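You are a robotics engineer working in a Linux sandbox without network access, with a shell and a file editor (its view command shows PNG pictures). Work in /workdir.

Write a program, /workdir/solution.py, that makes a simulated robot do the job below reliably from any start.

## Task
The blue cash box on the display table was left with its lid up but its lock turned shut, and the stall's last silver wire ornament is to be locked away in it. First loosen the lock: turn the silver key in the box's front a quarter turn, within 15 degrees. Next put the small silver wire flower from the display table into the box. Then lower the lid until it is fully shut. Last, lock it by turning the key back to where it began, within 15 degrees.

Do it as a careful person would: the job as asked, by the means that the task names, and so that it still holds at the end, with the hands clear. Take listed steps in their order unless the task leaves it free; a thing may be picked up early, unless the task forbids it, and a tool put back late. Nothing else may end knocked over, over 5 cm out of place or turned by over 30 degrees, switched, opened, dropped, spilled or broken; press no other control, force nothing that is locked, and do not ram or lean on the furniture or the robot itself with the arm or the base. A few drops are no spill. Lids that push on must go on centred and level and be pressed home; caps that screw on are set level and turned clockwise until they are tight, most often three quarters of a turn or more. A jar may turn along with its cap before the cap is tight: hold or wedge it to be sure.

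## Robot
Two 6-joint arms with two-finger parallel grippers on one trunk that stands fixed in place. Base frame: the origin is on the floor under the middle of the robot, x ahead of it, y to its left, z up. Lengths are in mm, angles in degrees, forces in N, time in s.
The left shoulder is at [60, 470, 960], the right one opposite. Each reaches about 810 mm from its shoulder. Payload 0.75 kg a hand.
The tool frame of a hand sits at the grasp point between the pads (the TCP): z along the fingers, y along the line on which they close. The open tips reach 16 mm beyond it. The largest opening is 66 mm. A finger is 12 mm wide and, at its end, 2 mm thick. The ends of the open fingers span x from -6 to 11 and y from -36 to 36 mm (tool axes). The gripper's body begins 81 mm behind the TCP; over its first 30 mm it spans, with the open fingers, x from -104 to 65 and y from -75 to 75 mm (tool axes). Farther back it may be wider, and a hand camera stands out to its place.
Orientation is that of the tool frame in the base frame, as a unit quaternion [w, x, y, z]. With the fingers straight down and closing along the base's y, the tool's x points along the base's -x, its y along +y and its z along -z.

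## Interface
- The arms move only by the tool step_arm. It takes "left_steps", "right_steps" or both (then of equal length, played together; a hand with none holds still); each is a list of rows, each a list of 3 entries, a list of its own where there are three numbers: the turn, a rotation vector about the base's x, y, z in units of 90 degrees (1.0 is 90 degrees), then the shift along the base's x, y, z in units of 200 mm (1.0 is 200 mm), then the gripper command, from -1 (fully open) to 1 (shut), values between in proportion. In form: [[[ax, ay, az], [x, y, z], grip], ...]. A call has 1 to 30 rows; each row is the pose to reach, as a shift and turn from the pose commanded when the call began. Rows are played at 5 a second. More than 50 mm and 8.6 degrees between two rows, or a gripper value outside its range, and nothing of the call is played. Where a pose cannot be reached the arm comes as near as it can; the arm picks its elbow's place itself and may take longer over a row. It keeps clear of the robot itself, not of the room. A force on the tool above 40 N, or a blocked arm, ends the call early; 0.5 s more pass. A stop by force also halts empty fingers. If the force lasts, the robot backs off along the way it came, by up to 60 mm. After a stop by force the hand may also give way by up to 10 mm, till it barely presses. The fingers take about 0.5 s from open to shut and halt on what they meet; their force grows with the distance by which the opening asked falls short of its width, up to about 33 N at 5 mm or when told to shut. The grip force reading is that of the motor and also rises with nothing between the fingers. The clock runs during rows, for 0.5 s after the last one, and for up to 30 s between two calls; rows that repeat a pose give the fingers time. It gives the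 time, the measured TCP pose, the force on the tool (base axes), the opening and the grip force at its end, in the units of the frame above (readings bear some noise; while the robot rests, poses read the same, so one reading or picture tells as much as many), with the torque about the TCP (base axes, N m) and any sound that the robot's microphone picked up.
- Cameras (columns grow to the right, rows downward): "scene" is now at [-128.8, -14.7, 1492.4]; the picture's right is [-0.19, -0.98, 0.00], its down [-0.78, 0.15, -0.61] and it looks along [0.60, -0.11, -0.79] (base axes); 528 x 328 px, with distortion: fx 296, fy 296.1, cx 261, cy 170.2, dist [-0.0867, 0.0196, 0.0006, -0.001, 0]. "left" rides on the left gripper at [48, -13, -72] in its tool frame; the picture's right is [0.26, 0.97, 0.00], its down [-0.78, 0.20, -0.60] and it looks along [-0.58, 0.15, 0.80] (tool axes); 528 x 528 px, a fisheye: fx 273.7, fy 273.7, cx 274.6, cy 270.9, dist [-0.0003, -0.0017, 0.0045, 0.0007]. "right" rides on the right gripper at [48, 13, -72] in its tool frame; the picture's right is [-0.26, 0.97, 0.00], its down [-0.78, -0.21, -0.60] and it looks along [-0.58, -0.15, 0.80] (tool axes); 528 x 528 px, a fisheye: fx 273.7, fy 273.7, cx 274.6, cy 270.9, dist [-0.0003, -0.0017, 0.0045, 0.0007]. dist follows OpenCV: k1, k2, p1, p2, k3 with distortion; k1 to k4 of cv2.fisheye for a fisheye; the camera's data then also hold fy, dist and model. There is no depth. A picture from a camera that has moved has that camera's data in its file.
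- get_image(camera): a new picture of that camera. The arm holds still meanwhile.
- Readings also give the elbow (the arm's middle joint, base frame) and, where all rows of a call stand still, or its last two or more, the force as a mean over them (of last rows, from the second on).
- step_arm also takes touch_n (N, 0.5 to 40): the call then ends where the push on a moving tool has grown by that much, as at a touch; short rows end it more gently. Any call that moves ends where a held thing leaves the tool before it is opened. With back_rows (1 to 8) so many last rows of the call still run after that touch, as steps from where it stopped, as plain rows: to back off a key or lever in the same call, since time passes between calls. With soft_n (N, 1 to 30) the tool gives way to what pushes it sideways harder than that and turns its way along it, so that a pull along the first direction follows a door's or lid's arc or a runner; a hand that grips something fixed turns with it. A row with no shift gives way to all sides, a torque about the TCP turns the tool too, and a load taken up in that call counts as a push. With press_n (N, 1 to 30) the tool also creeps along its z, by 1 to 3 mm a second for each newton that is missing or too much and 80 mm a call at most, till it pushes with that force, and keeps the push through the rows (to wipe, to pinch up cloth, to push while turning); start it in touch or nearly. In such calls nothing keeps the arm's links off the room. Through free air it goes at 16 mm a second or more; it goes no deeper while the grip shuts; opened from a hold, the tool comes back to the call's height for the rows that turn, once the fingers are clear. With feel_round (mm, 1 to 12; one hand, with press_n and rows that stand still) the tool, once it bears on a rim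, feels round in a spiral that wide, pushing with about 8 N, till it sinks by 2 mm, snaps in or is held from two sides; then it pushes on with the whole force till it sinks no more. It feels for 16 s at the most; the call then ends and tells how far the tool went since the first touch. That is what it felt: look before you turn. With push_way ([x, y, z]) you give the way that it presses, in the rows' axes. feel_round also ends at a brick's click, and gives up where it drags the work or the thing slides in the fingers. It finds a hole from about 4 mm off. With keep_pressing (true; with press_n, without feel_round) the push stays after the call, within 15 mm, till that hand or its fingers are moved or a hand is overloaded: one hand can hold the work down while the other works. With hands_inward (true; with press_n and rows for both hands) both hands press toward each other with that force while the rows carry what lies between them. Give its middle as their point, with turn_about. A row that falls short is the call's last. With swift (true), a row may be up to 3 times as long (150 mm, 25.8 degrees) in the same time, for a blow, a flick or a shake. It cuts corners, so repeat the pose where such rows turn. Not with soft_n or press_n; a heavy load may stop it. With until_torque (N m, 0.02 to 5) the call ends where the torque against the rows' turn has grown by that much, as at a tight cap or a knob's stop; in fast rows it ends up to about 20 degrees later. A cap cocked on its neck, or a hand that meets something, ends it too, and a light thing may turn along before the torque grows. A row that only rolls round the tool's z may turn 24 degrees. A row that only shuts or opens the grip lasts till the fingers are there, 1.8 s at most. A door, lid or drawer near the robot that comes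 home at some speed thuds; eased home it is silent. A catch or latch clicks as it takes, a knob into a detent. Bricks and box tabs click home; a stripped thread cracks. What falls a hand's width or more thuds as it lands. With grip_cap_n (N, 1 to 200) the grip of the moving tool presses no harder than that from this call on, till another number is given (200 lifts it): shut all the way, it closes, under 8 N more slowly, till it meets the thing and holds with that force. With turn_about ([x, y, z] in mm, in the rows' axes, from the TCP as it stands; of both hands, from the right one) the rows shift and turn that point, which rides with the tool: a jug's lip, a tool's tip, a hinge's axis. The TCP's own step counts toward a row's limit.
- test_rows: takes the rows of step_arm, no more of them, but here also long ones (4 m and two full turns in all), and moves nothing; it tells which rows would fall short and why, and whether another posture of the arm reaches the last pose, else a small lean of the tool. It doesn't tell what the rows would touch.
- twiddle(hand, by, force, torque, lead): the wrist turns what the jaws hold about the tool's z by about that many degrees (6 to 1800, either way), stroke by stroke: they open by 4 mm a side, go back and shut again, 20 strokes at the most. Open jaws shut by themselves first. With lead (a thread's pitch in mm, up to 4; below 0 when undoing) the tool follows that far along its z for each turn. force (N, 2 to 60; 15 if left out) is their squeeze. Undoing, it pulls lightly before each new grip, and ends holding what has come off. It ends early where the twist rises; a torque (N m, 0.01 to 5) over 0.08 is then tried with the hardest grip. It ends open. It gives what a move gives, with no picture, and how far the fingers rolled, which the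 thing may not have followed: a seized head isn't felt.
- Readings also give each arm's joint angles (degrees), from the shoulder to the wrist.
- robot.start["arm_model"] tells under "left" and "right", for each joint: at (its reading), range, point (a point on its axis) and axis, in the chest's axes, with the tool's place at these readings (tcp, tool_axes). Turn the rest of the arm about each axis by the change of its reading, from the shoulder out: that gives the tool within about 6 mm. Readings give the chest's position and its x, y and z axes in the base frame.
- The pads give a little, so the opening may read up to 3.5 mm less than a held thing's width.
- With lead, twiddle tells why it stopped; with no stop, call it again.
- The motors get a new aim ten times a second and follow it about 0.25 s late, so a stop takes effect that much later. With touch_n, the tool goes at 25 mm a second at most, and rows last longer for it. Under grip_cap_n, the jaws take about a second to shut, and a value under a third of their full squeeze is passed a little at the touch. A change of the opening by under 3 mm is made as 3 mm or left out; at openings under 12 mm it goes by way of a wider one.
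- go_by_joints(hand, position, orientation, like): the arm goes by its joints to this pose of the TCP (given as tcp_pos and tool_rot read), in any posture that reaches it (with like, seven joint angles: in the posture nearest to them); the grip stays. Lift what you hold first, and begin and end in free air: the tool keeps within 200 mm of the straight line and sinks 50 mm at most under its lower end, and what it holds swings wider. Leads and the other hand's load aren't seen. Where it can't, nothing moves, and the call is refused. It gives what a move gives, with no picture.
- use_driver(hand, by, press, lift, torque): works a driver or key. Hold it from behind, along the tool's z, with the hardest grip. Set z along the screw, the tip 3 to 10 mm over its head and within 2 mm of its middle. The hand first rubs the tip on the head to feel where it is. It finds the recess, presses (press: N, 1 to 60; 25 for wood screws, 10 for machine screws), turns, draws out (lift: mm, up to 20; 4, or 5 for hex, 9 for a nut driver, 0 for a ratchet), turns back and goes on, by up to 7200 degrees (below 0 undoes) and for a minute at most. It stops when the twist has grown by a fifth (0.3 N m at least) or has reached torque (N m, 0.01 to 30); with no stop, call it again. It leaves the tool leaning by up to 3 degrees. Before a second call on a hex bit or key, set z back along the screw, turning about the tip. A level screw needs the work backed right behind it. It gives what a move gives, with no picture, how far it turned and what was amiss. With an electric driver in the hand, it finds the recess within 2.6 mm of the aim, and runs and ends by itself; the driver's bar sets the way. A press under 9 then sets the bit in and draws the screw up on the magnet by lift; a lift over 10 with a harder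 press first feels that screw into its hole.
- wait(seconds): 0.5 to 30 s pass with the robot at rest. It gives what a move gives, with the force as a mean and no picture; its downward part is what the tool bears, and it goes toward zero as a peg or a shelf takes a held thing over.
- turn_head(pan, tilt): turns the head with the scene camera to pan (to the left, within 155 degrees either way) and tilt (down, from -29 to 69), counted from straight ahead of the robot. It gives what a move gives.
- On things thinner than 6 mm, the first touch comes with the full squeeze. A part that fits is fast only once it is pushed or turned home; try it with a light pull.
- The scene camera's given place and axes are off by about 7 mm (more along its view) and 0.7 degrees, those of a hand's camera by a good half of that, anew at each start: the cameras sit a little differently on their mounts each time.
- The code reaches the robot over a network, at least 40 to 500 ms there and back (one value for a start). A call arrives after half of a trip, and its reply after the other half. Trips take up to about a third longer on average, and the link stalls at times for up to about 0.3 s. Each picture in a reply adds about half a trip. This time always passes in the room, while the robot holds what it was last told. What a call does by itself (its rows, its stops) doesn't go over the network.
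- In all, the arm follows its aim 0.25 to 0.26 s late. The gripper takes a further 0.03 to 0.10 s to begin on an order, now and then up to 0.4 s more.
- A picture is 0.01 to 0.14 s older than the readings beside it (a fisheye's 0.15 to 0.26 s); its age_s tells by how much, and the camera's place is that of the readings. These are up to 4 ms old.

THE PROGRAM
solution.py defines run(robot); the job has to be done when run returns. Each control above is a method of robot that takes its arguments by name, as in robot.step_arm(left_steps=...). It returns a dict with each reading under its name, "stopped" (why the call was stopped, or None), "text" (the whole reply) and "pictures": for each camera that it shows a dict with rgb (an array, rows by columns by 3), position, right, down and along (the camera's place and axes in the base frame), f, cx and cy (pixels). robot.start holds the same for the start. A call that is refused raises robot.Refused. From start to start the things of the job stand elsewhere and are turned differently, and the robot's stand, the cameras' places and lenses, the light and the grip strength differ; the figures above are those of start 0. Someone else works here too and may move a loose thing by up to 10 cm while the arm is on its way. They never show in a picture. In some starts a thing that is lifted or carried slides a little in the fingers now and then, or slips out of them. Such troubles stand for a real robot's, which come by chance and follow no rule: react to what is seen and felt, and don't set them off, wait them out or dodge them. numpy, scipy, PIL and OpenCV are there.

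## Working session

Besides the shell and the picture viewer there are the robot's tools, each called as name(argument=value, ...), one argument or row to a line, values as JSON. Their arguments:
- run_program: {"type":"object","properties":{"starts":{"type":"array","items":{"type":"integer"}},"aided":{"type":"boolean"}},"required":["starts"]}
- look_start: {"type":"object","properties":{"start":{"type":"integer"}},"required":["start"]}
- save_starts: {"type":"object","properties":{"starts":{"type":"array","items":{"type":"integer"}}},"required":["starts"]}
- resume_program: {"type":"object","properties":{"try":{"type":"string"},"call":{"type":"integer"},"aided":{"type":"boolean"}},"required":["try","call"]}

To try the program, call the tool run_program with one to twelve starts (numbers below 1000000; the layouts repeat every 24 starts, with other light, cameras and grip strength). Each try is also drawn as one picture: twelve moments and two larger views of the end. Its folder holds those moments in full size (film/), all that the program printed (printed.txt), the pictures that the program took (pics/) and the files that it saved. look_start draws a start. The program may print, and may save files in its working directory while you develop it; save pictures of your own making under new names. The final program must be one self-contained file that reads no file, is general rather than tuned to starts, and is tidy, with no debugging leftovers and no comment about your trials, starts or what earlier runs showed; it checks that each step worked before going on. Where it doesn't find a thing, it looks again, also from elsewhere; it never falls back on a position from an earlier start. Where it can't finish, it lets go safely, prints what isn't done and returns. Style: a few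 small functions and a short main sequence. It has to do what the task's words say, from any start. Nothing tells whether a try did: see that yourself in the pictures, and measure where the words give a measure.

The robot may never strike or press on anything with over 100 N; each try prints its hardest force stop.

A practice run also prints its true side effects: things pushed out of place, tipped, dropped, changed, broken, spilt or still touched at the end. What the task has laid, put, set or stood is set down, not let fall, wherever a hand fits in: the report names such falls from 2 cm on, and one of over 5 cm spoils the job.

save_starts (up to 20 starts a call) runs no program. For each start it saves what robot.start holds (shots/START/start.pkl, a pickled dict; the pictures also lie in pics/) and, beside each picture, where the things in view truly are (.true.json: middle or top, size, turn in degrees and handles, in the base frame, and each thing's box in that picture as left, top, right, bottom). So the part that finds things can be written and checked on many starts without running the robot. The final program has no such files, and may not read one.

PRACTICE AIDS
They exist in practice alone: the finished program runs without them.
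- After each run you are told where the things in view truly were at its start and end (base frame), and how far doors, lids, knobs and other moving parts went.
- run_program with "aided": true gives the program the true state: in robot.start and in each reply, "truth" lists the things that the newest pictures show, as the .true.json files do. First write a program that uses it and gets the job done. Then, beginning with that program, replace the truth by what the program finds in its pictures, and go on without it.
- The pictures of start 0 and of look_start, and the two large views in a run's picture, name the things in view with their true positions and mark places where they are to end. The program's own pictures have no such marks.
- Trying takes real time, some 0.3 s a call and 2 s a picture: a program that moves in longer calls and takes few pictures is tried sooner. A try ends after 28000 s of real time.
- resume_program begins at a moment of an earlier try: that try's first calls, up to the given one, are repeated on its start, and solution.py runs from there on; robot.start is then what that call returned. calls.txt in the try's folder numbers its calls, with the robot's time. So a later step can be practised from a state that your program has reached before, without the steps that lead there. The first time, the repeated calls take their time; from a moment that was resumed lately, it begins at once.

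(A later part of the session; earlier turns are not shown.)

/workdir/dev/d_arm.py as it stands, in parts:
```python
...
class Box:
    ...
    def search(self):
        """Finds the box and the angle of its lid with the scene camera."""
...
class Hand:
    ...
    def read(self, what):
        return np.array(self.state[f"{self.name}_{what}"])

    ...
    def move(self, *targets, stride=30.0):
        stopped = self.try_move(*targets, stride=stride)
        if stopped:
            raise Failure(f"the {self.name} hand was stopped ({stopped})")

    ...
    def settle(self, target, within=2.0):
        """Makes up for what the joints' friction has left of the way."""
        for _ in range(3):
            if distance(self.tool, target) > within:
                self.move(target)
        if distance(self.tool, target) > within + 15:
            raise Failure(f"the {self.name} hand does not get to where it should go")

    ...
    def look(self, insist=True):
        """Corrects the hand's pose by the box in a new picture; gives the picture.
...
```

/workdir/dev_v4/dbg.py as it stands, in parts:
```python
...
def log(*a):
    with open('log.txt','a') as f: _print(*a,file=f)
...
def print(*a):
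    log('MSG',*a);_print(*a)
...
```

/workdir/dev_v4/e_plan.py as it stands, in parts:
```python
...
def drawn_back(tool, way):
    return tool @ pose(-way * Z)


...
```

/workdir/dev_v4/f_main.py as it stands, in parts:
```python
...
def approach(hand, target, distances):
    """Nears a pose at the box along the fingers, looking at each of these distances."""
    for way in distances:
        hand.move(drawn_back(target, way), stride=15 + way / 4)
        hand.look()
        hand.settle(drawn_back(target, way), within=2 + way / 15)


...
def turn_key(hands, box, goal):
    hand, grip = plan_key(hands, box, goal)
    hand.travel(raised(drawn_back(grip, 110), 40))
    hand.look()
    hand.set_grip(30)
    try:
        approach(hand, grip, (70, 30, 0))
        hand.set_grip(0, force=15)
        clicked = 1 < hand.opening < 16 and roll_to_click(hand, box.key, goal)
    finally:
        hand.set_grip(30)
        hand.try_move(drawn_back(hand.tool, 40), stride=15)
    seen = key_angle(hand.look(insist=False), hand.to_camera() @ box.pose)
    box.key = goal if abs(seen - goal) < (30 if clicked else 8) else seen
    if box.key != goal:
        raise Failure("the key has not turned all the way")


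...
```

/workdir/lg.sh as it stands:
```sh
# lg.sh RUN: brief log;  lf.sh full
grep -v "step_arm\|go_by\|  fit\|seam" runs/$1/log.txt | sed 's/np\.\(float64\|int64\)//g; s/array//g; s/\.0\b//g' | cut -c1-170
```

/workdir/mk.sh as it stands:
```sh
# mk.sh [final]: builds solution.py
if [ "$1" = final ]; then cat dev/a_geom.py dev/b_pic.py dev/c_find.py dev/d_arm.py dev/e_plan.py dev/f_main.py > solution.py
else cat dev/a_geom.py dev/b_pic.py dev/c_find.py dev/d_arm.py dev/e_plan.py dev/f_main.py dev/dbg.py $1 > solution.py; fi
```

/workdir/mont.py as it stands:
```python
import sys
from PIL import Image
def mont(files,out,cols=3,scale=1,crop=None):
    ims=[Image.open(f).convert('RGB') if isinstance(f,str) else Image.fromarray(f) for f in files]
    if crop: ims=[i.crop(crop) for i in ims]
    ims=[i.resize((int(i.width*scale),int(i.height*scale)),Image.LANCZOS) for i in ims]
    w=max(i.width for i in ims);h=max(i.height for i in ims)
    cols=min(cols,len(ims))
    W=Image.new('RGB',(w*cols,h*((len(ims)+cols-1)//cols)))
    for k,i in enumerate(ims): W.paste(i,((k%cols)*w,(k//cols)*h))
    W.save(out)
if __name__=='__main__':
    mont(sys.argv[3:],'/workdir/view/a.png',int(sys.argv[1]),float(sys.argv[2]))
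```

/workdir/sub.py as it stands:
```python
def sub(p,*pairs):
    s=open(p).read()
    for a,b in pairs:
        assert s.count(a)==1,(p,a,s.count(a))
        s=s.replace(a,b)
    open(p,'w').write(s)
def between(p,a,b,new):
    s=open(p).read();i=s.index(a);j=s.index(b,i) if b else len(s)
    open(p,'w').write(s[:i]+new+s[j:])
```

```bash
cd /workdir && cat > t77.py <<'E'
import glob,re,sys,ast,numpy as np
for f in sorted(glob.glob(f'runs/{sys.argv[1]}*/log.txt')):
    last=None;rel=[];wi=[]
    for l in open(f):
        if 'TRUTH' in l:
            T=ast.literal_eval(l.split('TRUTH')[1].strip())
            if 'flower' in T and 'sh box' in T: last=T
        if 'plan_release' in l: rel.append(l.strip().split(',')[-1].split(')')[0].split('(')[-1])
        if 'wire_inside' in l: wi.append(l.split()[2])
    s=''
    if last:
        c,y=np.array(last['sh box'][0]),np.radians(last['sh box'][1]+90);d=np.array(last['flower'][0])-c
        s=f"flower box-rel ({d[0]*np.cos(y)+d[1]*np.sin(y):.0f},{-d[0]*np.sin(y)+d[1]*np.cos(y):.0f}) z {last['flower'][0][2]} tilt {last['flower'][2:]}"
    print(f[5:-8],s,'gaps',rel,'wire',wi)
E
python t77.py 024; cut -c1-220 runs/024_start255/log.txt | awk '/plan_key/{n++} n>=2' | head -70
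```

```text
024_start252 flower box-rel (-36,-86) z 764.0 tilt [0] gaps ['4.0'] wire ['469']
024_start253 flower box-rel (-10,58) z 764.0 tilt [0] gaps ['19.0', '1.0'] wire ['593']
024_start254 flower box-rel (-40,-85) z 764.0 tilt [0] gaps ['1.0'] wire ['462']
024_start255 flower box-rel (-28,-76) z 764.0 tilt [0] gaps ['1.0'] wire ['403']
024_start256 flower box-rel (-33,-77) z 764.0 tilt [0] gaps ['7.0'] wire ['325']
024_start257 flower box-rel (-38,-84) z 764.0 tilt [0] gaps ['1.0'] wire ['462']
024_start258 flower box-rel (-33,-82) z 764.0 tilt [0] gaps ['1.0'] wire ['476']
024_start259 flower box-rel (-16,71) z 764.0 tilt [0] gaps ['20.5', '1.0'] wire ['660']
024_start260 flower box-rel (-26,-82) z 764.0 tilt [0] gaps ['10.0'] wire ['347']
024_start261 flower box-rel (-35,-81) z 764.0 tilt [0] gaps ['1.0'] wire ['399']
024_start262 flower box-rel (-24,71) z 764.0 tilt [0] gaps [' inf', '1.0'] wire ['424']
024_start263 flower box-rel (-32,-95) z 764.0 tilt [0] gaps ['13.0'] wire ['470']
  > plan_key ('left', 20, 39, array([-0.3,  0.9,  0. ])) (0.2s)
  [136.3] l go_by_joints  box-rel [-207.8    5.2  138.8] q [ 69.  45.  69. -53.  75.  18.] w 65.6 0.1 F [-8. 17.  3.] M [0.1 0.1 0.3]  
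  photo 25
    TRUTH {'ox key': [89.7], 'flower': [[586.0, 13.0, 764.0], 42.0, 0], 'sh box': [[586.0, 94.0, 768.0], -70.0, 0], 'ox lid': [-0.0], ' roses': [[585.0, 409.0, 813.0], -90.0, 0]}
    seam 38 1.0
    fit [ 7.5  7.3  4.7 -0.8  0.2  2.9] 134 0.82
    seam 38 1.0
    fit [ 7.6  7.3  4.8 -0.8  0.2  2.9] 133 0.82
  [137.8] l step_arm {'grip_cap_n': 200} box-rel [-199.6   11.4  141.9] q [ 69.  45.  69. -53.  75.  18.] w 29.6 0.1 F [-7. 16.  3.] M [ 0.3 -0.1  0.2]  
  [139.1] l step_arm  box-rel [-175.5    3.4   80.4] q [ 66.  52.  68. -55.  69.  25.] w 29.6 0.1 F [-8. 16.  6.] M [0.2 0.1 0.3]  
  photo 26
    TRUTH {'ox key': [89.7], 'flower': [[586.0, 13.0, 764.0], 42.0, 0], 'sh box': [[586.0, 94.0, 768.0], -70.0, 0], 'ox lid': [-0.0], ' roses': [[585.0, 409.0, 813.0], -90.0, 0]}
    seam 37 1.0
    fit [-1.  -1.   0.1 -0.5 -0.4  0.5] 113 0.84
    seam 37 1.0
    fit [-0.8 -1.   0.1 -0.5 -0.5  0.5] 113 0.84
  [140.4] l step_arm  box-rel [-147.1    0.9   55.4] q [ 63.  56.  66. -56.  66.  25.] w 29.6 0.0 F [-9. 15.  6.] M [0.2 0.1 0.3]  
  photo 27
    TRUTH {'ox key': [89.7], 'flower': [[586.0, 13.0, 764.0], 42.0, 0], 'sh box': [[586.0, 94.0, 768.0], -70.0, 0], 'ox lid': [-0.0], ' roses': [[585.0, 409.0, 813.0], -90.0, 0]}
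    seam 31 1.0
    fit [-0.5  0.7 -1.4  0.3 -0.1 -0.1] 106 0.84
    seam 31 1.0
    fit [-0.5  0.7 -1.4  0.3 -0.1 -0.1] 104 0.83
  [141.9] l step_arm  box-rel [-123.2   -0.4   36.1] q [ 60.  60.  62. -57.  64.  24.] w 29.6 0.1 F [-10.  16.   6.] M [0.2 0.1 0.3]  
  photo 28
    TRUTH {'ox key': [89.7], 'flower': [[586.0, 13.0, 764.0], 42.0, 0], 'sh box': [[586.0, 94.0, 768.0], -70.0, 0], 'ox lid': [-0.0], ' roses': [[585.0, 409.0, 813.0], -90.0, 0]}
    seam 25 1.0
    fit [ 0.5 -0.1  2.  -0.1  0.1  0. ] 82 0.76
    seam 25 1.0
    fit [ 0.5 -0.1  2.  -0.1  0.1  0. ] 82 0.76
  [142.9] l step_arm  box-rel [-122.1    1.    33.5] q [ 60.  59.  63. -58.  64.  24.] w 29.6 0.1 F [ 13. -20.  -9.] M [0.1 0.1 0.2]  
  [143.7] l step_arm  box-rel [-123.9   -0.1   36.5] q [ 60.  59.  63. -57.  64.  24.] w 29.6 0.0 F [  0.   2. -10.] M [-0.2 -0.  -0.4]  
  [146.5] l step_arm {'grip_cap_n': 15} box-rel [-128.2   -2.3   39.5] q [ 61.  59.  63. -57.  64.  24.] w 4.7 16.6 F [-4.  3. -2.] M [-0.2 -0.1 -0.3]  
  [150.2] l step_arm {'until_torque': 0.4} box-rel [-127.3   -4.3   41.2] q [ 61.  59.  62. -56.  64. -43.] w 0.0 26.1 F [ 2. -5.  0.] M [0.2 0.  0.3] stopped in row 12 (left hand): the held thing left the tool; the comm
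  [151.3] l step_arm {'until_torque': 0.4} box-rel [-127.4   -4.4   41.1] q [ 61.  59.  62. -56.  64. -51.] w 0.0 26.0 F [ 2. -3. -0.] M [ 0.2 -0.1  0.2]  
  [152.3] l step_arm {'until_torque': 0.4} box-rel [-128.2   -4.4   39.5] q [ 61.  59.  63. -56.  63. -59.] w 0.0 26.2 F [ 0. -1. -1.] M [ 0.  -0.1 -0.1]  
  [153.3] l step_arm {'until_torque': 0.4} box-rel [-128.9   -4.    39.2] q [ 61.  59.  63. -56.  63. -67.] w 0.0 25.8 F [ 0. -1. -0.] M [-0.2  0.1 -0.1]  
  [154.3] l step_arm {'until_torque': 0.4} box-rel [-129.6   -3.6   38.1] q [ 61.  59.  63. -56.  63. -75.] w 0.0 26.3 F [  6. -13.  -3.] M [0.1 0.  0.2]  
  [155.5] l step_arm {'until_torque': 0.4} box-rel [-131.4   -2.5   35.1] q [ 61.  59.  64. -56.  63. -83.] w 0.0 25.6 F [-2.  0. -2.] M [-0.2 -0.1 -0.2]  
  [156.5] l step_arm {'until_torque': 0.4} box-rel [-131.5   -1.4   35.2] q [ 61.  59.  64. -56.  63. -91.] w 0.0 26.0 F [-0. -1. -3.] M [-0.  -0.  -0.1]  
  [157.7] l step_arm {'grip_cap_n': 200} box-rel [-130.1   -1.5   35.2] q [ 61.  59.  64. -56.  63. -91.] w 30.0 0.0 F [  6. -13.  -4.] M [0.1 0.1 0.2]  
  [158.9] l step_arm  box-rel [-157.1    1.5   53. ] q [ 64.  56.  66. -54.  66. -90.] w 30.0 0.1 F [ 10. -18. -10.] M [-0.2 -0.  -0.4]  
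  photo 29
    TRUTH {'ox key': [31.1], 'flower': [[593.0, 15.0, 764.0], 42.0, 0], 'sh box': [[592.0, 97.0, 768.0], -69.0, 0], 'ox lid': [-0.0], ' roses': [[585.0, 409.0, 813.0], -90.0, 0]}
    seam 38 1.0
    fit [-4.1  2.3 -3.6  0.1  0.3  0.1] 133 0.88
    seam 38 1.0
    fit [-4.   2.3 -3.6  0.1  0.2  0.1] 132 0.87
  > key_angle 27 (0.0s)
MSG Locking the box: the key has not turned all the way
  [160.6] l step_arm  box-rel [-198.6    9.8  163.8] q [ 67.  42.  69. -51.  75. -97.] w 30.0 0.1 F [  8. -18.  -5.] M [-0.2 -0.1 -0.3]  
  [163.1] l go_by_joints  box-rel [-222.3  288.9  302.6] q [ 38. -14. 108.  -0.  87.  38.] w 30.0 0.1 F [10. -8.  3.] M [-0.2 -0.3 -0.1]  
  [164.3] l step_arm {'grip_cap_n': 200} box-rel [-222.5  289.6  302.1] q [ 38. -14. 108.  -0.  87.  38.] w 66.0 0.0 F [ 9. -8.  2.] M [-0.1 -0.2 -0. ]  
  locate [597.3 106.2 740. ] 21.0 0 (1.4s)
  > plan_key ('left', 21, 39, array([0.4, 0.6, 0.7])) (0.2s)
  [169.2] l go_by_joints  box-rel [-207.2    5.5  138.8] q [ 68.  46.  68. -53.  76. -51.] w 66.0 0.1 F [-6. 16.  3.] M [0.2 0.1 0.4]  
  photo 30
    TRUTH {'ox key': [31.1], 'flower': [[593.0, 15.0, 764.0], 42.0, 0], 'sh box': [[592.0, 97.0, 768.0], -69.0, 0], 'ox lid': [-0.0], ' roses': [[585.0, 409.0, 813.0], -90.0, 0]}
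    seam 38 0.89
    fit [ 8.9 -3.1  3.7  0.5  1.1  2.5] 134 0.91
    seam 38 0.89
    fit [ 9.1 -3.1  3.7  0.5  1.   2.5] 134 0.91
  [170.6] l step_arm {'grip_cap_n': 200} box-rel [-199.5   10.5  142.3] q [ 68.  46.  68. -53.  76. -51.] w 30.0 0.0 F [-5. 13.  3.] M [ 0.2 -0.1  0.2]  
  [171.8] l step_arm  box-rel [-177.2    3.1   79.7] q [ 65.  53.  67. -55.  68. -44.] w 30.0 0.1 F [-9. 16.  5.] M [0.2 0.1 0.3]  
  photo 31
    TRUTH {'ox key': [31.1], 'flower': [[593.0, 15.0, 764.0], 42.0, 0], 'sh box': [[592.0, 97.0, 768.0], -69.0, 0], 'ox lid': [-0.0], ' roses': [[585.0, 409.0, 813.0], -90.0, 0]}
    seam 38 1.0
    fit [ 0.8  1.7 -3.2 -0.5  0.3  0.7] 141 0.91
    seam 38 1.0
    fit [ 0.8  1.7 -3.2 -0.5  0.3  0.7] 141 0.91
```

```bash
cd /workdir && cat > t78.py <<'E'
import glob,re,numpy as np
np.set_printoptions(precision=1,suppress=True,linewidth=200)
rows=[]
def rel(l): return np.array(re.search(r'box-rel \[(.*?)\]',l).group(1).split(),float)
for f in sorted(glob.glob('runs/0*/log.txt')):
    if f[5:8]<'019' or f[5:8]=='021': continue
    L=open(f).read().split('\n')
    for i,l in enumerate(L):
        if l.startswith('  locate'): lid=l.split(']')[1].split()[1]
        if 'plan_key' in l: pk=l
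        if "'grip_cap_n': 15}" in l and "'grip_cap_n': 15}" not in L[i-1]:
            j=i-1;ns=0
            while 'step_arm' in L[j]: j-=1;ns+=1
            k=i-1
            while 'step_arm' not in L[k]: k-=1
            e=i
            while "'grip_cap_n': 200" not in L[e]: e+=1
            lost=any('held thing left' in x for x in L[i:e]);click=any('click' in x for x in L[i:e])
            w=float(re.search(r' w ([\d.]+)',l).group(1))
            rows.append((lid[0]=='0',f[5:-8],l.split()[1],ns,rel(L[k]),rel(l),w,lost,click))
for shut in (False,True):
    R=[r for r in rows if r[0]==shut];print('shut',shut,len(R))
    for ns in (0,1,2,3):
        A=np.array([r[5] for r in R if r[3]==ns])
        if len(A): print('  settles',ns,len(A),A.mean(0),A.std(0),'w',np.mean([r[6] for r in R if r[3]==ns]).round(1))
    for r in R:
        if r[7] or not r[8] or (shut and r[6]<5.5): print('    ',*r[1:])
print(sorted(r[6] for r in rows if r[0]))
E
python t78.py
```

```text
shut False 68
  settles 0 34 [-121.    -0.2   36.4] [0.8 1.8 0.9] w 4.4
  settles 1 24 [-121.8    0.6   36.6] [1.2 2.5 1.2] w 6.0
  settles 2 4 [-122.1    0.3   36.3] [0.6 3.9 1.8] w 5.8
  settles 3 6 [-122.1   -0.    39.3] [1.4 2.5 2.8] w 6.2
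     020_start110 l 0 [-123.     1.3   36.8] [-120.8   -1.3   36.6] 2.4 False False
     020_start110 r 1 [-120.6   -5.3   36.2] [-120.4   -5.1   35.9] 21.0 False False
     020_start110 r 1 [-120.5   -5.1   35.8] [-119.5   -5.4   36.9] 12.6 False False
     020_start110 r 2 [-120.3   -4.9   38.2] [-121.3   -6.    38.2] 11.1 True False
     020_start110 r 3 [-122.9   -5.3   36.4] [-122.7   -4.5   38.6] 10.8 True False
     020_start110 r 0 [-122.2   -4.5   37.3] [-120.2   -3.2   36.5] 12.6 False False
     020_start110 r 0 [-121.3   -5.9   35.6] [-119.4   -4.2   36.6] 12.9 False False
     020_start112 l 0 [-122.4    0.2   37.4] [-120.4   -0.6   37.3] 2.2 False False
     020_start114 l 1 [-121.7    3.8   37.9] [-121.7    5.5   34.7] 5.5 False False
     020_start122 l 0 [-120.6    4.6   36. ] [-120.2    3.4   36. ] 6.5 False False
     020_start123 l 0 [-122.8    1.5   35.8] [-119.6    1.    34.9] 4.4 False False
     020_start124 l 0 [-122.3   -0.4   38.5] [-121.1    0.1   37.8] 2.3 False False
shut True 40
  settles 0 20 [-121.3   -0.9   37.2] [1.4 1.6 0.5] w 9.7
  settles 1 13 [-122.3    0.9   38.4] [2.4 1.8 1.1] w 8.7
  settles 2 5 [-123.3    0.9   39.9] [2.8 2.2 1.2] w 4.2
  settles 3 2 [-121.9    0.8   38.3] [0.9 0.3 0.7] w 10.6
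     020_start112 l 0 [-122.2    1.6   36.8] [-120.8    0.2   36.4] 10.0 False False
     020_start114 l 1 [-120.8    2.9   37.5] [-119.9    0.9   40.3] 10.0 False False
     020_start122 l 2 [-120.6    3.9   36.6] [-119.7    3.7   39.5] 8.4 False False
     020_start123 r 1 [-121.5    0.8   36.8] [-120.9    0.4   36.9] 9.9 False False
     020_start124 l 1 [-122.4   -0.6   37.2] [-124.7   -1.2   37.9] 7.1 False False
     023_start251 r 2 [-122.     0.1   37.4] [-122.4    3.    41.8] 0.0 True False
     023_start251 r 2 [-122.3    1.2   37.5] [-122.8    0.    40.5] 3.4 True False
     024_start255 l 2 [-123.9   -0.1   36.5] [-128.2   -2.3   39.5] 4.7 True False
     024_start255 l 2 [-122.7    0.3   36.8] [-123.3    0.3   38.2] 4.7 False True
     024_start263 l 1 [-122.     4.7   37.8] [-123.3    3.4   39.1] 7.8 True True
[0.0, 3.4, 4.7, 4.7, 5.7, 6.0, 7.1, 7.3, 7.6, 7.8, 8.0, 8.4, 8.4, 8.5, 8.5, 8.7, 8.8, 8.9, 9.0, 9.2, 9.4, 9.4, 9.8, 9.9, 9.9, 9.9, 10.0, 10.0, 10.0, 10.4, 10.5, 10.5, 10.6, 10.6, 10.6, 10.8, 11.0, 11.5, 11.8, 12.6]
```

```bash
cd /workdir && python - <<'E'
from sub import *
sub('dev/f_main.py',
('''        hand.look()
        hand.settle(drawn_back(target, way), within=2 + way / 15)
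''','''        hand.look()
        hand.settle(drawn_back(target, way), within=4 + way / 20)
'''),
('''        approach(hand, grip, (70, 30, 0))
''','''        approach(hand, grip, (70, 35, 12))
        hand.move(grip, stride=6)  # ending forward, the joints' play lets the hand stand firm against the pinch
        hand.settle(grip, within=4)
'''))
E
sh mk.sh; for r in 255 256; do sh lg.sh 024_start$r | grep -B14 -A3 "not where"; echo; done
```

```text
    TRUTH {'ox key': [89.4], 'flower': [[542, -121, 762], 11, 0], 'sh box': [[586, 95, 768], -70, 0], 'ox lid': [105], ' roses': [[538, -250, 814], -90, 0]}
  > find_flower (([ 542.2, -106. ,  749. ]), 11, 1, 0.83) (0.2s)
  photo 9
    TRUTH {'ox key': [89.4], 'flower': [[599, -153, 762], 19, 0], 'sh box': [[586, 95, 768], -70, 0], 'ox lid': [105], ' roses': [[538, -250, 814], -90, 0]}
      like 0.39
      like 0.4
      like 0.4
      like 0.41
      like 0.41
      like 0.42
      like 0.42
      like 0.43
      like 0.43
  > find_flower None (0.2s)
MSG Putting the flower in: the flower is not where it was
  locate [592.8 104.6 740. ] 20.7 105 (1.3s)
  photo 10
    TRUTH {'ox key': [89.4], 'flower': [[599, -153, 762], 19, 0], 'sh box': [[586, 95, 768], -70, 0], 'ox lid': [105], ' roses': [[585, 409, 813], -90, 0]}

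    TRUTH {'ox key': [89.7], 'flower': [[531, -74, 762], -66, 0], 'sh box': [[568, 147, 768], -78, 0], 'ox lid': [105], ' roses': [[585, 409, 813], -90, 0]}
  > find_flower (([536.1, -72.3, 740. ]), -64, 1, 0.9) (0.2s)
  photo 9
    TRUTH {'ox key': [89.7], 'flower': [[569, -108, 762], -71, 0], 'sh box': [[568, 147, 768], -78, 0], 'ox lid': [105], ' roses': [[538, -250, 814], -90, 0]}
      like 0.42
      like 0.42
      like 0.42
      like 0.44
      like 0.44
      like 0.45
      like 0.45
      like 0.43
      like 0.44
  > find_flower (([ 565.3, -103.7,  746. ]), -117, 1, 0.45) (0.2s)
MSG Putting the flower in: the flower is not where it was
  locate [572.3 152.8 740. ] 12.8 105 (1.4s)
  photo 10
    TRUTH {'ox key': [89.7], 'flower': [[569, -108, 762], -71, 0], 'sh box': [[568, 147, 768], -78, 0], 'ox lid': [105], ' roses': [[585, 409, 813], -90, 0]}
```

```bash
cd /workdir && cat > dev/hk4.py <<'E'
_best=best_of
def best_of(ways,merit,trouble):
    if 'lid' in trouble: ways=[w for w in ways if w[1]==-50]
    return _best(ways,merit,trouble)
E
sh mk.sh dev/hk4.py; python -c "import solution"
```

```text
(no output)
```

run_program(
  starts=[264,267,276,287,284,288],
  aided=true,
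)

```text
start 264: the program ran to its end; ended at 228 s after 131 calls; force stops 0; side effects: none; picture: runs/025_start264/film.png
truly, at the start (base frame, mm): cash box key middle [514.0, 16.0, 774.0], turned to 0.0 degrees (shut 0.0, open 90.0); wire flower middle [524.0, -147.0, 762.0], turned 106.0 degrees; cash box middle [591.0, 58.0, 768.0], turned -60.0 degrees; cash box lid middle [703.0, 123.0, 874.0], turned to 105.0 degrees (shut 0.0, open 105.0); potted pink roses middle [538.0, -300.0, 814.0], turned -90.0 degrees; potted scarlet roses middle [585.0, 359.0, 813.0], turned -90.0 degrees
truly, at the end (base frame, mm): cash box key middle [513.0, 17.0, 768.0], turned to 89.5 degrees (shut 0.0, open 90.0); cash box middle [592.0, 58.0, 768.0], turned -60.0 degrees; cash box lid middle [589.0, 56.0, 816.0], turned to -0.0 degrees (shut 0.0, open 105.0); potted pink roses middle [538.0, -300.0, 814.0], turned -90.0 degrees; potted scarlet roses middle [585.0, 359.0, 813.0], turned -90.0 degrees; contact card bundle middle [561.0, -439.0, 773.0], turned -104.0 degrees; black loop flower middle [563.0, -563.0, 836.0], turned -89.0 degrees; picture sign middle [614.0, -452.0, 826.0], turned -104.0 degrees
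truly, parts that move: cash box key turns from 0 (shut) to 90 (open) degrees: 0 at the start, 0 to 89.5 on the way, 89.5 at the end; cash box lid turns from 0 (shut) to 105 (open) degrees: 105 at the start, -0 to 105 on the way, -0 at the end; card spinner carousel turns from 0 (shut) to 360 (open) degrees: 0 at the start, 0 to 0 on the way, 0 at the end
Shutting the lid: the lid is not shut
Shutting the lid: the left hand's camera does not find the box
Shutting the lid: the left hand's camera does not find the box
Shutting the lid: the left hand's camera does not find the box
Shutting the lid: the left hand's camera does not find the box
Shutting the lid: the left hand's camera does not find the box
Shutting the lid: the left hand's camera does not find the box
Shutting the lid: the left hand's camera does not find the box
Not done: Shutting the lid
Not done: Locking the box

start 267: the program ran to its end; ended at 261 s after 154 calls; force stops 2, the hardest at 40 N; side effects: none; picture: runs/025_start267/film.png
truly, at the start (base frame, mm): cash box key middle [500.0, 27.0, 774.0], turned to 0.0 degrees (shut 0.0, open 90.0); wire flower middle [533.0, -164.0, 762.0], turned 12.0 degrees; cash box middle [582.0, 60.0, 768.0], turned -66.0 degrees; cash box lid middle [700.0, 112.0, 874.0], turned to 105.0 degrees (shut 0.0, open 105.0); potted scarlet roses middle [585.0, 309.0, 813.0], turned -90.0 degrees
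truly, at the end (base frame, mm): cash box key middle [564.0, -41.0, 768.0], turned to 89.6 degrees (shut 0.0, open 90.0); cash box middle [639.0, 7.0, 768.0], turned -55.0 degrees; cash box lid middle [636.0, 4.0, 816.0], turned to -0.0 degrees (shut 0.0, open 105.0); potted pink roses middle [538.0, -350.0, 814.0], turned -90.0 degrees; potted scarlet roses middle [585.0, 309.0, 813.0], turned -90.0 degrees; contact card bundle middle [561.0, -489.0, 773.0], turned -104.0 degrees; picture sign middle [614.0, -502.0, 826.0], turned -104.0 degrees; black loop flower middle [563.0, -613.0, 836.0], turned -89.0 degrees; big colourful bouquet middle [722.0, 448.0, 1005.0], turned -90.0 degrees
truly, parts that move: cash box key turns from 0 (shut) to 90 (open) degrees: 0 at the start, 0 to 89.6 on the way, 89.6 at the end; cash box lid turns from 0 (shut) to 105 (open) degrees: 105 at the start, -0 to 105 on the way, -0 at the end; card spinner carousel turns from 0 (shut) to 360 (open) degrees: 0 at the start, 0 to 0 on the way, 0 at the end
Unlocking the box: the box has been moved
Shutting the lid: the lid is not shut
Shutting the lid: the left hand's camera does not find the box
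Shutting the lid: the left hand's camera does not find the box
Shutting the lid: the left hand's camera does not find the box
Shutting the lid: the left hand's camera does not find the box
Shutting the lid: the left hand's camera does not find the box
Shutting the lid: the left hand's camera does not find the box
Shutting the lid: the left hand's camera does not find the box
Not done: Shutting the lid
Not done: Locking the box

start 276: the program ran to its end; ended at 263 s after 137 calls; force stops 0; side effects: none; picture: runs/025_start276/film.png
truly, at the start (base frame, mm): cash box key middle [518.0, 63.0, 774.0], turned to 0.0 degrees (shut 0.0, open 90.0); wire flower middle [527.0, -147.0, 762.0], turned 132.0 degrees; cash box middle [593.0, 110.0, 768.0], turned -56.0 degrees; cash box lid middle [700.0, 182.0, 874.0], turned to 105.0 degrees (shut 0.0, open 105.0); potted scarlet roses middle [585.0, 409.0, 813.0], turned -90.0 degrees; potted pink roses middle [538.0, -250.0, 814.0], turned -90.0 degrees; green flower card middle [775.0, 289.0, 1019.0], turned -90.0 degrees; pink flower card middle [799.0, 231.0, 1107.0], turned -90.0 degrees; purple flower card middle [775.0, 289.0, 1220.0], turned -90.0 degrees
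truly, at the end (base frame, mm): cash box key middle [517.0, 64.0, 768.0], turned to 90.0 degrees (shut 0.0, open 90.0); cash box middle [593.0, 110.0, 768.0], turned -56.0 degrees; cash box lid middle [590.0, 108.0, 816.0], turned to -0.0 degrees (shut 0.0, open 105.0); potted pink roses middle [538.0, -250.0, 814.0], turned -90.0 degrees; black loop flower middle [563.0, -513.0, 836.0], turned -89.0 degrees; contact card bundle middle [561.0, -389.0, 773.0], turned -104.0 degrees; picture sign middle [614.0, -402.0, 826.0], turned -104.0 degrees; potted scarlet roses middle [585.0, 409.0, 813.0], turned -90.0 degrees
truly, parts that move: cash box key turns from 0 (shut) to 90 (open) degrees: 0 at the start, 0 to 90 on the way, 90 at the end; cash box lid turns from 0 (shut) to 105 (open) degrees: 105 at the start, -0 to 105 on the way, -0 at the end; card spinner carousel turns from 0 (shut) to 360 (open) degrees: 0 at the start, 0 to 0 on the way, 0 at the end
Shutting the lid: the lid is not shut
Shutting the lid: the left hand's camera does not find the box
Shutting the lid: the left hand's camera does not find the box
Shutting the lid: the left hand's camera does not find the box
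Shutting the lid: the left hand's camera does not find the box
Shutting the lid: the left hand's camera does not find the box
Shutting the lid: the left hand's camera does not find the box
Shutting the lid: the left hand's camera does not find the box
Not done: Shutting the lid
Not done: Locking the box

start 287: the program ran to its end; ended at 233 s after 135 calls; force stops 0; side effects: none; picture: runs/025_start287/film.png
truly, at the start (base frame, mm): cash box key middle [566.0, 51.0, 774.0], turned to 0.0 degrees (shut 0.0, open 90.0); wire flower middle [609.0, -102.0, 762.0], turned -111.0 degrees; cash box middle [641.0, 97.0, 768.0], turned -57.0 degrees; cash box lid middle [749.0, 168.0, 874.0], turned to 105.0 degrees (shut 0.0, open 105.0)
truly, at the end (base frame, mm): cash box key middle [565.0, 52.0, 768.0], turned to 90.0 degrees (shut 0.0, open 90.0); cash box middle [642.0, 97.0, 768.0], turned -57.0 degrees; cash box lid middle [639.0, 95.0, 816.0], turned to -0.0 degrees (shut 0.0, open 105.0); potted pink roses middle [588.0, -250.0, 814.0], turned -90.0 degrees; black loop flower middle [613.0, -513.0, 836.0], turned -89.0 degrees; contact card bundle middle [611.0, -389.0, 773.0], turned -104.0 degrees; picture sign middle [664.0, -402.0, 826.0], turned -104.0 degrees
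truly, parts that move: cash box key turns from 0 (shut) to 90 (open) degrees: 0 at the start, 0 to 90 on the way, 90 at the end; cash box lid turns from 0 (shut) to 105 (open) degrees: 105 at the start, -0 to 105 on the way, -0 at the end; card spinner carousel turns from 0 (shut) to 360 (open) degrees: 0 at the start, 0 to 0 on the way, 0 at the end
Shutting the lid: the lid is not shut
Shutting the lid: the left hand's camera does not find the box
Shutting the lid: the left hand's camera does not find the box
Shutting the lid: the left hand's camera does not find the box
Shutting the lid: the left hand's camera does not find the box
Shutting the lid: the left hand's camera does not find the box
Shutting the lid: the left hand's camera does not find the box
Shutting the lid: the left hand's camera does not find the box
Not done: Shutting the lid
Not done: Locking the box

start 284: the program ran to its end; ended at 276 s after 140 calls; force stops 0; side effects: none; picture: runs/025_start284/film.png
truly, at the start (base frame, mm): cash box key middle [508.0, 86.0, 774.0], turned to 0.0 degrees (shut 0.0, open 90.0); wire flower middle [539.0, -134.0, 762.0], turned 61.0 degrees; cash box middle [586.0, 128.0, 768.0], turned -60.0 degrees; cash box lid middle [698.0, 192.0, 874.0], turned to 105.0 degrees (shut 0.0, open 105.0); potted pink roses middle [538.0, -250.0, 814.0], turned -90.0 degrees
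truly, at the end (base frame, mm): cash box key middle [506.0, 89.0, 768.0], turned to 90.0 degrees (shut 0.0, open 90.0); cash box middle [585.0, 129.0, 768.0], turned -60.0 degrees; cash box lid middle [582.0, 127.0, 816.0], turned to -0.0 degrees (shut 0.0, open 105.0); potted pink roses middle [538.0, -250.0, 814.0], turned -90.0 degrees; black loop flower middle [563.0, -513.0, 836.0], turned -89.0 degrees; contact card bundle middle [561.0, -389.0, 773.0], turned -104.0 degrees; picture sign middle [614.0, -402.0, 826.0], turned -104.0 degrees; potted scarlet roses middle [585.0, 409.0, 813.0], turned -90.0 degrees
truly, parts that move: cash box key turns from 0 (shut) to 90 (open) degrees: 0 at the start, 0 to 90 on the way, 90 at the end; cash box lid turns from 0 (shut) to 105 (open) degrees: 105 at the start, -0 to 105 on the way, -0 at the end; card spinner carousel turns from 0 (shut) to 360 (open) degrees: 0 at the start, 0 to 0 on the way, 0 at the end
Shutting the lid: the lid is not shut
Shutting the lid: the left hand's camera does not find the box
Shutting the lid: the left hand's camera does not find the box
Shutting the lid: the left hand's camera does not find the box
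Shutting the lid: the left hand's camera does not find the box
Shutting the lid: the left hand's camera does not find the box
Shutting the lid: the left hand's camera does not find the box
Shutting the lid: the left hand's camera does not find the box
Not done: Shutting the lid
Not done: Locking the box

start 288: the program ran to its end; ended at 224 s after 133 calls; force stops 0; side effects: none; picture: runs/025_start288/film.png
truly, at the start (base frame, mm): cash box key middle [514.0, 16.0, 774.0], turned to 0.0 degrees (shut 0.0, open 90.0); wire flower middle [524.0, -147.0, 762.0], turned 106.0 degrees; cash box middle [591.0, 58.0, 768.0], turned -60.0 degrees; cash box lid middle [703.0, 123.0, 874.0], turned to 105.0 degrees (shut 0.0, open 105.0); potted pink roses middle [538.0, -300.0, 814.0], turned -90.0 degrees; potted scarlet roses middle [585.0, 359.0, 813.0], turned -90.0 degrees
truly, at the end (base frame, mm): cash box key middle [515.0, 20.0, 768.0], turned to 89.4 degrees (shut 0.0, open 90.0); cash box middle [594.0, 61.0, 768.0], turned -60.0 degrees; cash box lid middle [591.0, 59.0, 816.0], turned to -0.0 degrees (shut 0.0, open 105.0); potted pink roses middle [538.0, -300.0, 814.0], turned -90.0 degrees; potted scarlet roses middle [585.0, 359.0, 813.0], turned -90.0 degrees; contact card bundle middle [561.0, -439.0, 773.0], turned -104.0 degrees; black loop flower middle [563.0, -563.0, 836.0], turned -89.0 degrees; picture sign middle [614.0, -452.0, 826.0], turned -104.0 degrees; business card stand middle [561.0, -439.0, 760.0], turned -104.0 degrees
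truly, parts that move: cash box key turns from 0 (shut) to 90 (open) degrees: 0 at the start, 0 to 89.4 on the way, 89.4 at the end; cash box lid turns from 0 (shut) to 105 (open) degrees: 105 at the start, -0 to 105 on the way, -0 at the end; card spinner carousel turns from 0 (shut) to 360 (open) degrees: 0 at the start, 0 to 0 on the way, 0 at the end
Shutting the lid: the lid is not shut
Shutting the lid: the left hand's camera does not find the box
Shutting the lid: the left hand's camera does not find the box
Shutting the lid: the left hand's camera does not find the box
Shutting the lid: the left hand's camera does not find the box
Shutting the lid: the left hand's camera does not find the box
Shutting the lid: the left hand's camera does not find the box
Shutting the lid: the left hand's camera does not find the box
Not done: Shutting the lid
Not done: Locking the box
```

```bash
cd /workdir && cut -c1-200 runs/025_start264/log.txt | awk '/plan_lid/{n++} n>=1' | head -60; grep -A12 "not shut" runs/025_start264/log.txt | grep photo; cat t13.py
```

```text
  > plan_lid ((13, 102, -30, 48), -50) (0.1s)
  [84.7] l go_by_joints  box-rel [-67.1  24.3 143.8] q [ 49.  38.  88. -90.  26.  29.] w 65.5 0.1 F [-11.  12.   4.] M [ 0.1 -0.1  0.4]  
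  [85.7] l step_arm  box-rel [-99.8  52.2 135.8] q [  53.   34.   98. -104.   29.   46.] w 65.5 0.2 F [ 12. -14.  -8.] M [-0.1  0.3 -0.2]  
  photo 15
    TRUTH {'ox key': [89.1], 'flower': [[608.0, -12.0, 764.0], -147.0, 0], 'sh box': [[592.0, 58.0, 768.0], -60.0, 0], 'ox lid': [105.0], ' roses': [[538.0, -300.0, 814.0], -90.0, 0]}
    fit [ 7.8  4.5  9.4 -0.6 -0.1  3.2] 102 0.84
    fit [ 7.7  4.6  9.4 -0.5 -0.1  3.2] 102 0.84
  [87.0] l step_arm  box-rel [-87.5  49.8 192.8] q [ 53.  27.  97. -89.  28.  28.] w 65.5 0.1 F [-2.  2. -7.] M [ 0.2 -0.2  0.3]  
  [89.0] l go_by_joints  box-rel [ 81.7 133.2 242.8] q [ 32.  27.  74. -26.  49.   3.] w 65.5 0.0 F [-3.  2. -9.] M [-0.1 -0.3 -0.2]  
  [89.8] l step_arm  box-rel [ 87.1 130.4 261.9] q [ 31.  26.  73. -26.  48.   3.] w 65.5 0.0 F [-1. -0. -7.] M [0.4 0.2 0.1]  
  photo 16
    TRUTH {'ox key': [89.1], 'flower': [[608.0, -12.0, 764.0], -147.0, 0], 'sh box': [[592.0, 58.0, 768.0], -60.0, 0], 'ox lid': [105.0], ' roses': [[585.0, 359.0, 813.0], -90.0, 0]}
    fit [ 2.3  3.6 -4.7  1.9  0.6  0.8] 76 0.78
    fit [ 2.3  3.6 -4.7  1.9  0.6  0.8] 75 0.77
  [91.4] l step_arm  box-rel [117.3 114.8 224.6] q [ 30.  34.  68. -30.  44.   6.] w 65.5 0.0 F [-18.  10.  -1.] M [0.1 0.3 0.2]  
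  photo 17
    TRUTH {'ox key': [89.1], 'flower': [[608.0, -12.0, 764.0], -147.0, 0], 'sh box': [[592.0, 58.0, 768.0], -60.0, 0], 'ox lid': [105.0], ' roses': [[585.0, 359.0, 813.0], -90.0, 0]}
    fit [-0.4  0.1 -4.4  0.2 -0.4 -0.2] 88 0.84
    fit [-0.4 -0.1 -4.6  0.1 -0.3 -0.3] 90 0.86
  [93.9] l step_arm  box-rel [147.   96.9 188.4] q [ 28.  44.  58. -29.  43.   4.] w 65.5 0.1 F [-23.  12.  -2.] M [-0.2 -0.3 -0.2]  
  photo 18
    TRUTH {'ox key': [89.1], 'flower': [[608.0, -12.0, 764.0], -147.0, 0], 'sh box': [[592.0, 58.0, 768.0], -60.0, 0], 'ox lid': [105.0], ' roses': [[585.0, 359.0, 813.0], -90.0, 0]}
  [96.9] l step_arm  box-rel [ 42.6  65.9 206.9] q [ 40.  37.  69. -38.  43.   3.] w 65.5 0.1 F [ 17. -14.  -0.] M [0.2 0.3 0.3]  
  [101.9] l step_arm  box-rel [-72.5  21.3  97.3] q [  51.   42.   89. -102.   25.   46.] w 65.9 1.1 F [-1.  1.  2.] M [-0.1  0.3 -0.4]  
  photo 19
    TRUTH {'ox key': [89.4], 'flower': [[608.0, -12.0, 764.0], -147.0, 0], 'sh box': [[592.0, 58.0, 768.0], -60.0, 0], 'ox lid': [4.7], ' roses': [[538.0, -300.0, 814.0], -90.0, 0]}
  [105.5] l step_arm  box-rel [-86.8  26.7  88.8] q [  53.   43.   91. -107.   30.   52.] w 65.5 0.4 F [-7.  9.  6.] M [-0.1  0.4 -0.3]  
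  [107.1] l step_arm  box-rel [-103.6   49.5  108.4] q [  55.   37.   98. -106.   32.   54.] w 65.5 0.1 F [ 10. -13.  -9.] M [ 0.   0.3 -0.4]  
  [108.2] l step_arm  box-rel [-129.    78.7  132.6] q [  58.   30.  106. -105.   34.   55.] w 65.5 0.1 F [  9. -11.  -7.] M [ 0.   0.2 -0.5]  
  photo 20
    TRUTH {'ox key': [89.5], 'flower': [[608.0, -12.0, 764.0], -147.0, 0], 'sh box': [[592.0, 58.0, 768.0], -60.0, 0], 'ox lid': [-0.0], ' roses': [[538.0, -300.0, 814.0], -90.0, 0]}
    seam 38 0.55
    fit [ 5.6 -2.2 -3.8  0.3 -0.3 -0. ] 83 0.78
    seam 38 0.55
    fit [ 9.3 -3.4 -8.6 -0.  -0.6 -0. ] 84 0.79
    seam 38 0.55
MSG Shutting the lid: the lid is not shut
  [110.2] l step_arm  box-rel [-168.7  107.3  241.3] q [ 64.  14. 107. -80.  38.  28.] w 65.5 0.0 F [  8. -13.  -4.] M [-0.2  0.1 -0.4]  
  [112.5] l go_by_joints  box-rel [-158.9  360.3  303.8] q [ 38. -14. 108.  -0.  86.  37.] w 65.5 0.1 F [10. -8.  4.] M [-0.2 -0.4 -0.1]  
  locate [599.9  65.3 740. ] 30.2 0 (5.2s)
  > plan_lid ((13, 95, -20, 55), -50) (0.1s)
  [121.7] l go_by_joints  box-rel [-67.5  23.4 143.7] q [ 50.  38.  88. -90.  26.  29.] w 65.5 0.0 F [-10.   9.   4.] M [ 0.1 -0.1  0.4]  
  [122.7] l step_arm  box-rel [-97.8  52.6 135.3] q [  53.   34.   98. -105.   29.   47.] w 65.5 0.1 F [ 11. -12.  -8.] M [-0.1  0.4 -0.3]  
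  photo 21
    TRUTH {'ox key': [89.5], 'flower': [[608.0, -12.0, 764.0], -147.0, 0], 'sh box': [[592.0, 58.0, 768.0], -60.0, 0], 'ox lid': [-0.0], ' roses': [[538.0, -300.0, 814.0], -90.0, 0]}
    seam 34 0.06
    fit [10.4  6.3  1.4 -0.3 -0.1  2.6] 38 0.44
    seam 35 0.0
    fit [ 9.5 12.7 -7.2  2.1  2.   5.1] 46 0.51
  has_moved False
MSG Shutting the lid: the left hand's camera does not find the box
  [126.0] l step_arm  box-rel [-174.    96.   243.9] q [ 63.  15. 106. -81.  37.  26.] w 65.5 0.1 F [  7. -13.  -3.] M [-0.1  0.1 -0.4]  
  [128.4] l go_by_joints  box-rel [-157.5  360.4  303.4] q [ 38. -14. 108.  -0.  87.  37.] w 65.5 0.1 F [10. -9.  4.] M [-0.2 -0.4 -0. ]  
  locate [599.8  65.4 740. ] 30.1 0 (5.4s)
  > plan_lid ((13, 95, -20, 55), -50) (0.0s)
  [137.8] l go_by_joints  box-rel [-66.9  23.8 143.3] q [ 50.  38.  88. -90.  26.  29.] w 65.5 0.1 F [-10.  13.   5.] M [ 0.1 -0.1  0.4]  
  [138.8] l step_arm  box-rel [-99.6  52.8 136.1] q [  53.   34.   99. -105.   29.   46.] w 65.5 0.0 F [ 10. -12.  -8.] M [-0.1  0.3 -0.3]  
  photo 22
    TRUTH {'ox key': [89.5], 'flower': [[608.0, -12.0, 764.0], -147.0, 0], 'sh box': [[592.0, 58.0, 768.0], -60.0, 0], 'ox lid': [-0.0], ' roses': [[538.0, -300.0, 814.0], -90.0, 0]}
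    seam 34 0.0
  photo 21
import pickle,glob,sys
from mont import mont
d=sys.argv[1];ns=[int(x) for x in sys.argv[2].split(',')]
fs=[pickle.load(open(glob.glob(f'{d}/h{n:02d}_*.pkl')[0],'rb'))['pic']['rgb'] for n in ns]
mont(fs,sys.argv[3] if len(sys.argv)>3 else 'view/a.png',3,1)
```

```bash
cd /workdir && python t13.py runs/025_start264 15,18,19,20,21; grep -h "seam" runs/02[34]*/log.txt | head -0; for f in runs/02[234]*/log.txt; do awk '/plan_lid/{y=$0;p=1} /plan_key/{if(p&&s)print y, s;p=0;s=""} p&&/seam/{s=$0}' $f; done | sed 's/.*), //' | sort | uniq -c
```

```text
      1 -18) (0.2s)     seam 38 0.97
      1 -28) (0.3s)     seam 38 0.92
      1 -28) (0.4s)     seam 38 0.87
      1 -36) (0.3s)     seam 38 0.82
      2 -5) (0.2s)     seam 38 1.0
      1 -5) (0.3s)     seam 37 1.0
      7 -5) (0.3s)     seam 38 0.97
      2 -5) (0.3s)     seam 38 1.0
      2 -5) (0.4s)     seam 38 0.95
      4 -5) (0.4s)     seam 38 0.97
      3 -5) (0.4s)     seam 38 1.0
      1 -5) (0.5s)     seam 38 0.97
      1 -5) (0.5s)     seam 38 1.0
```

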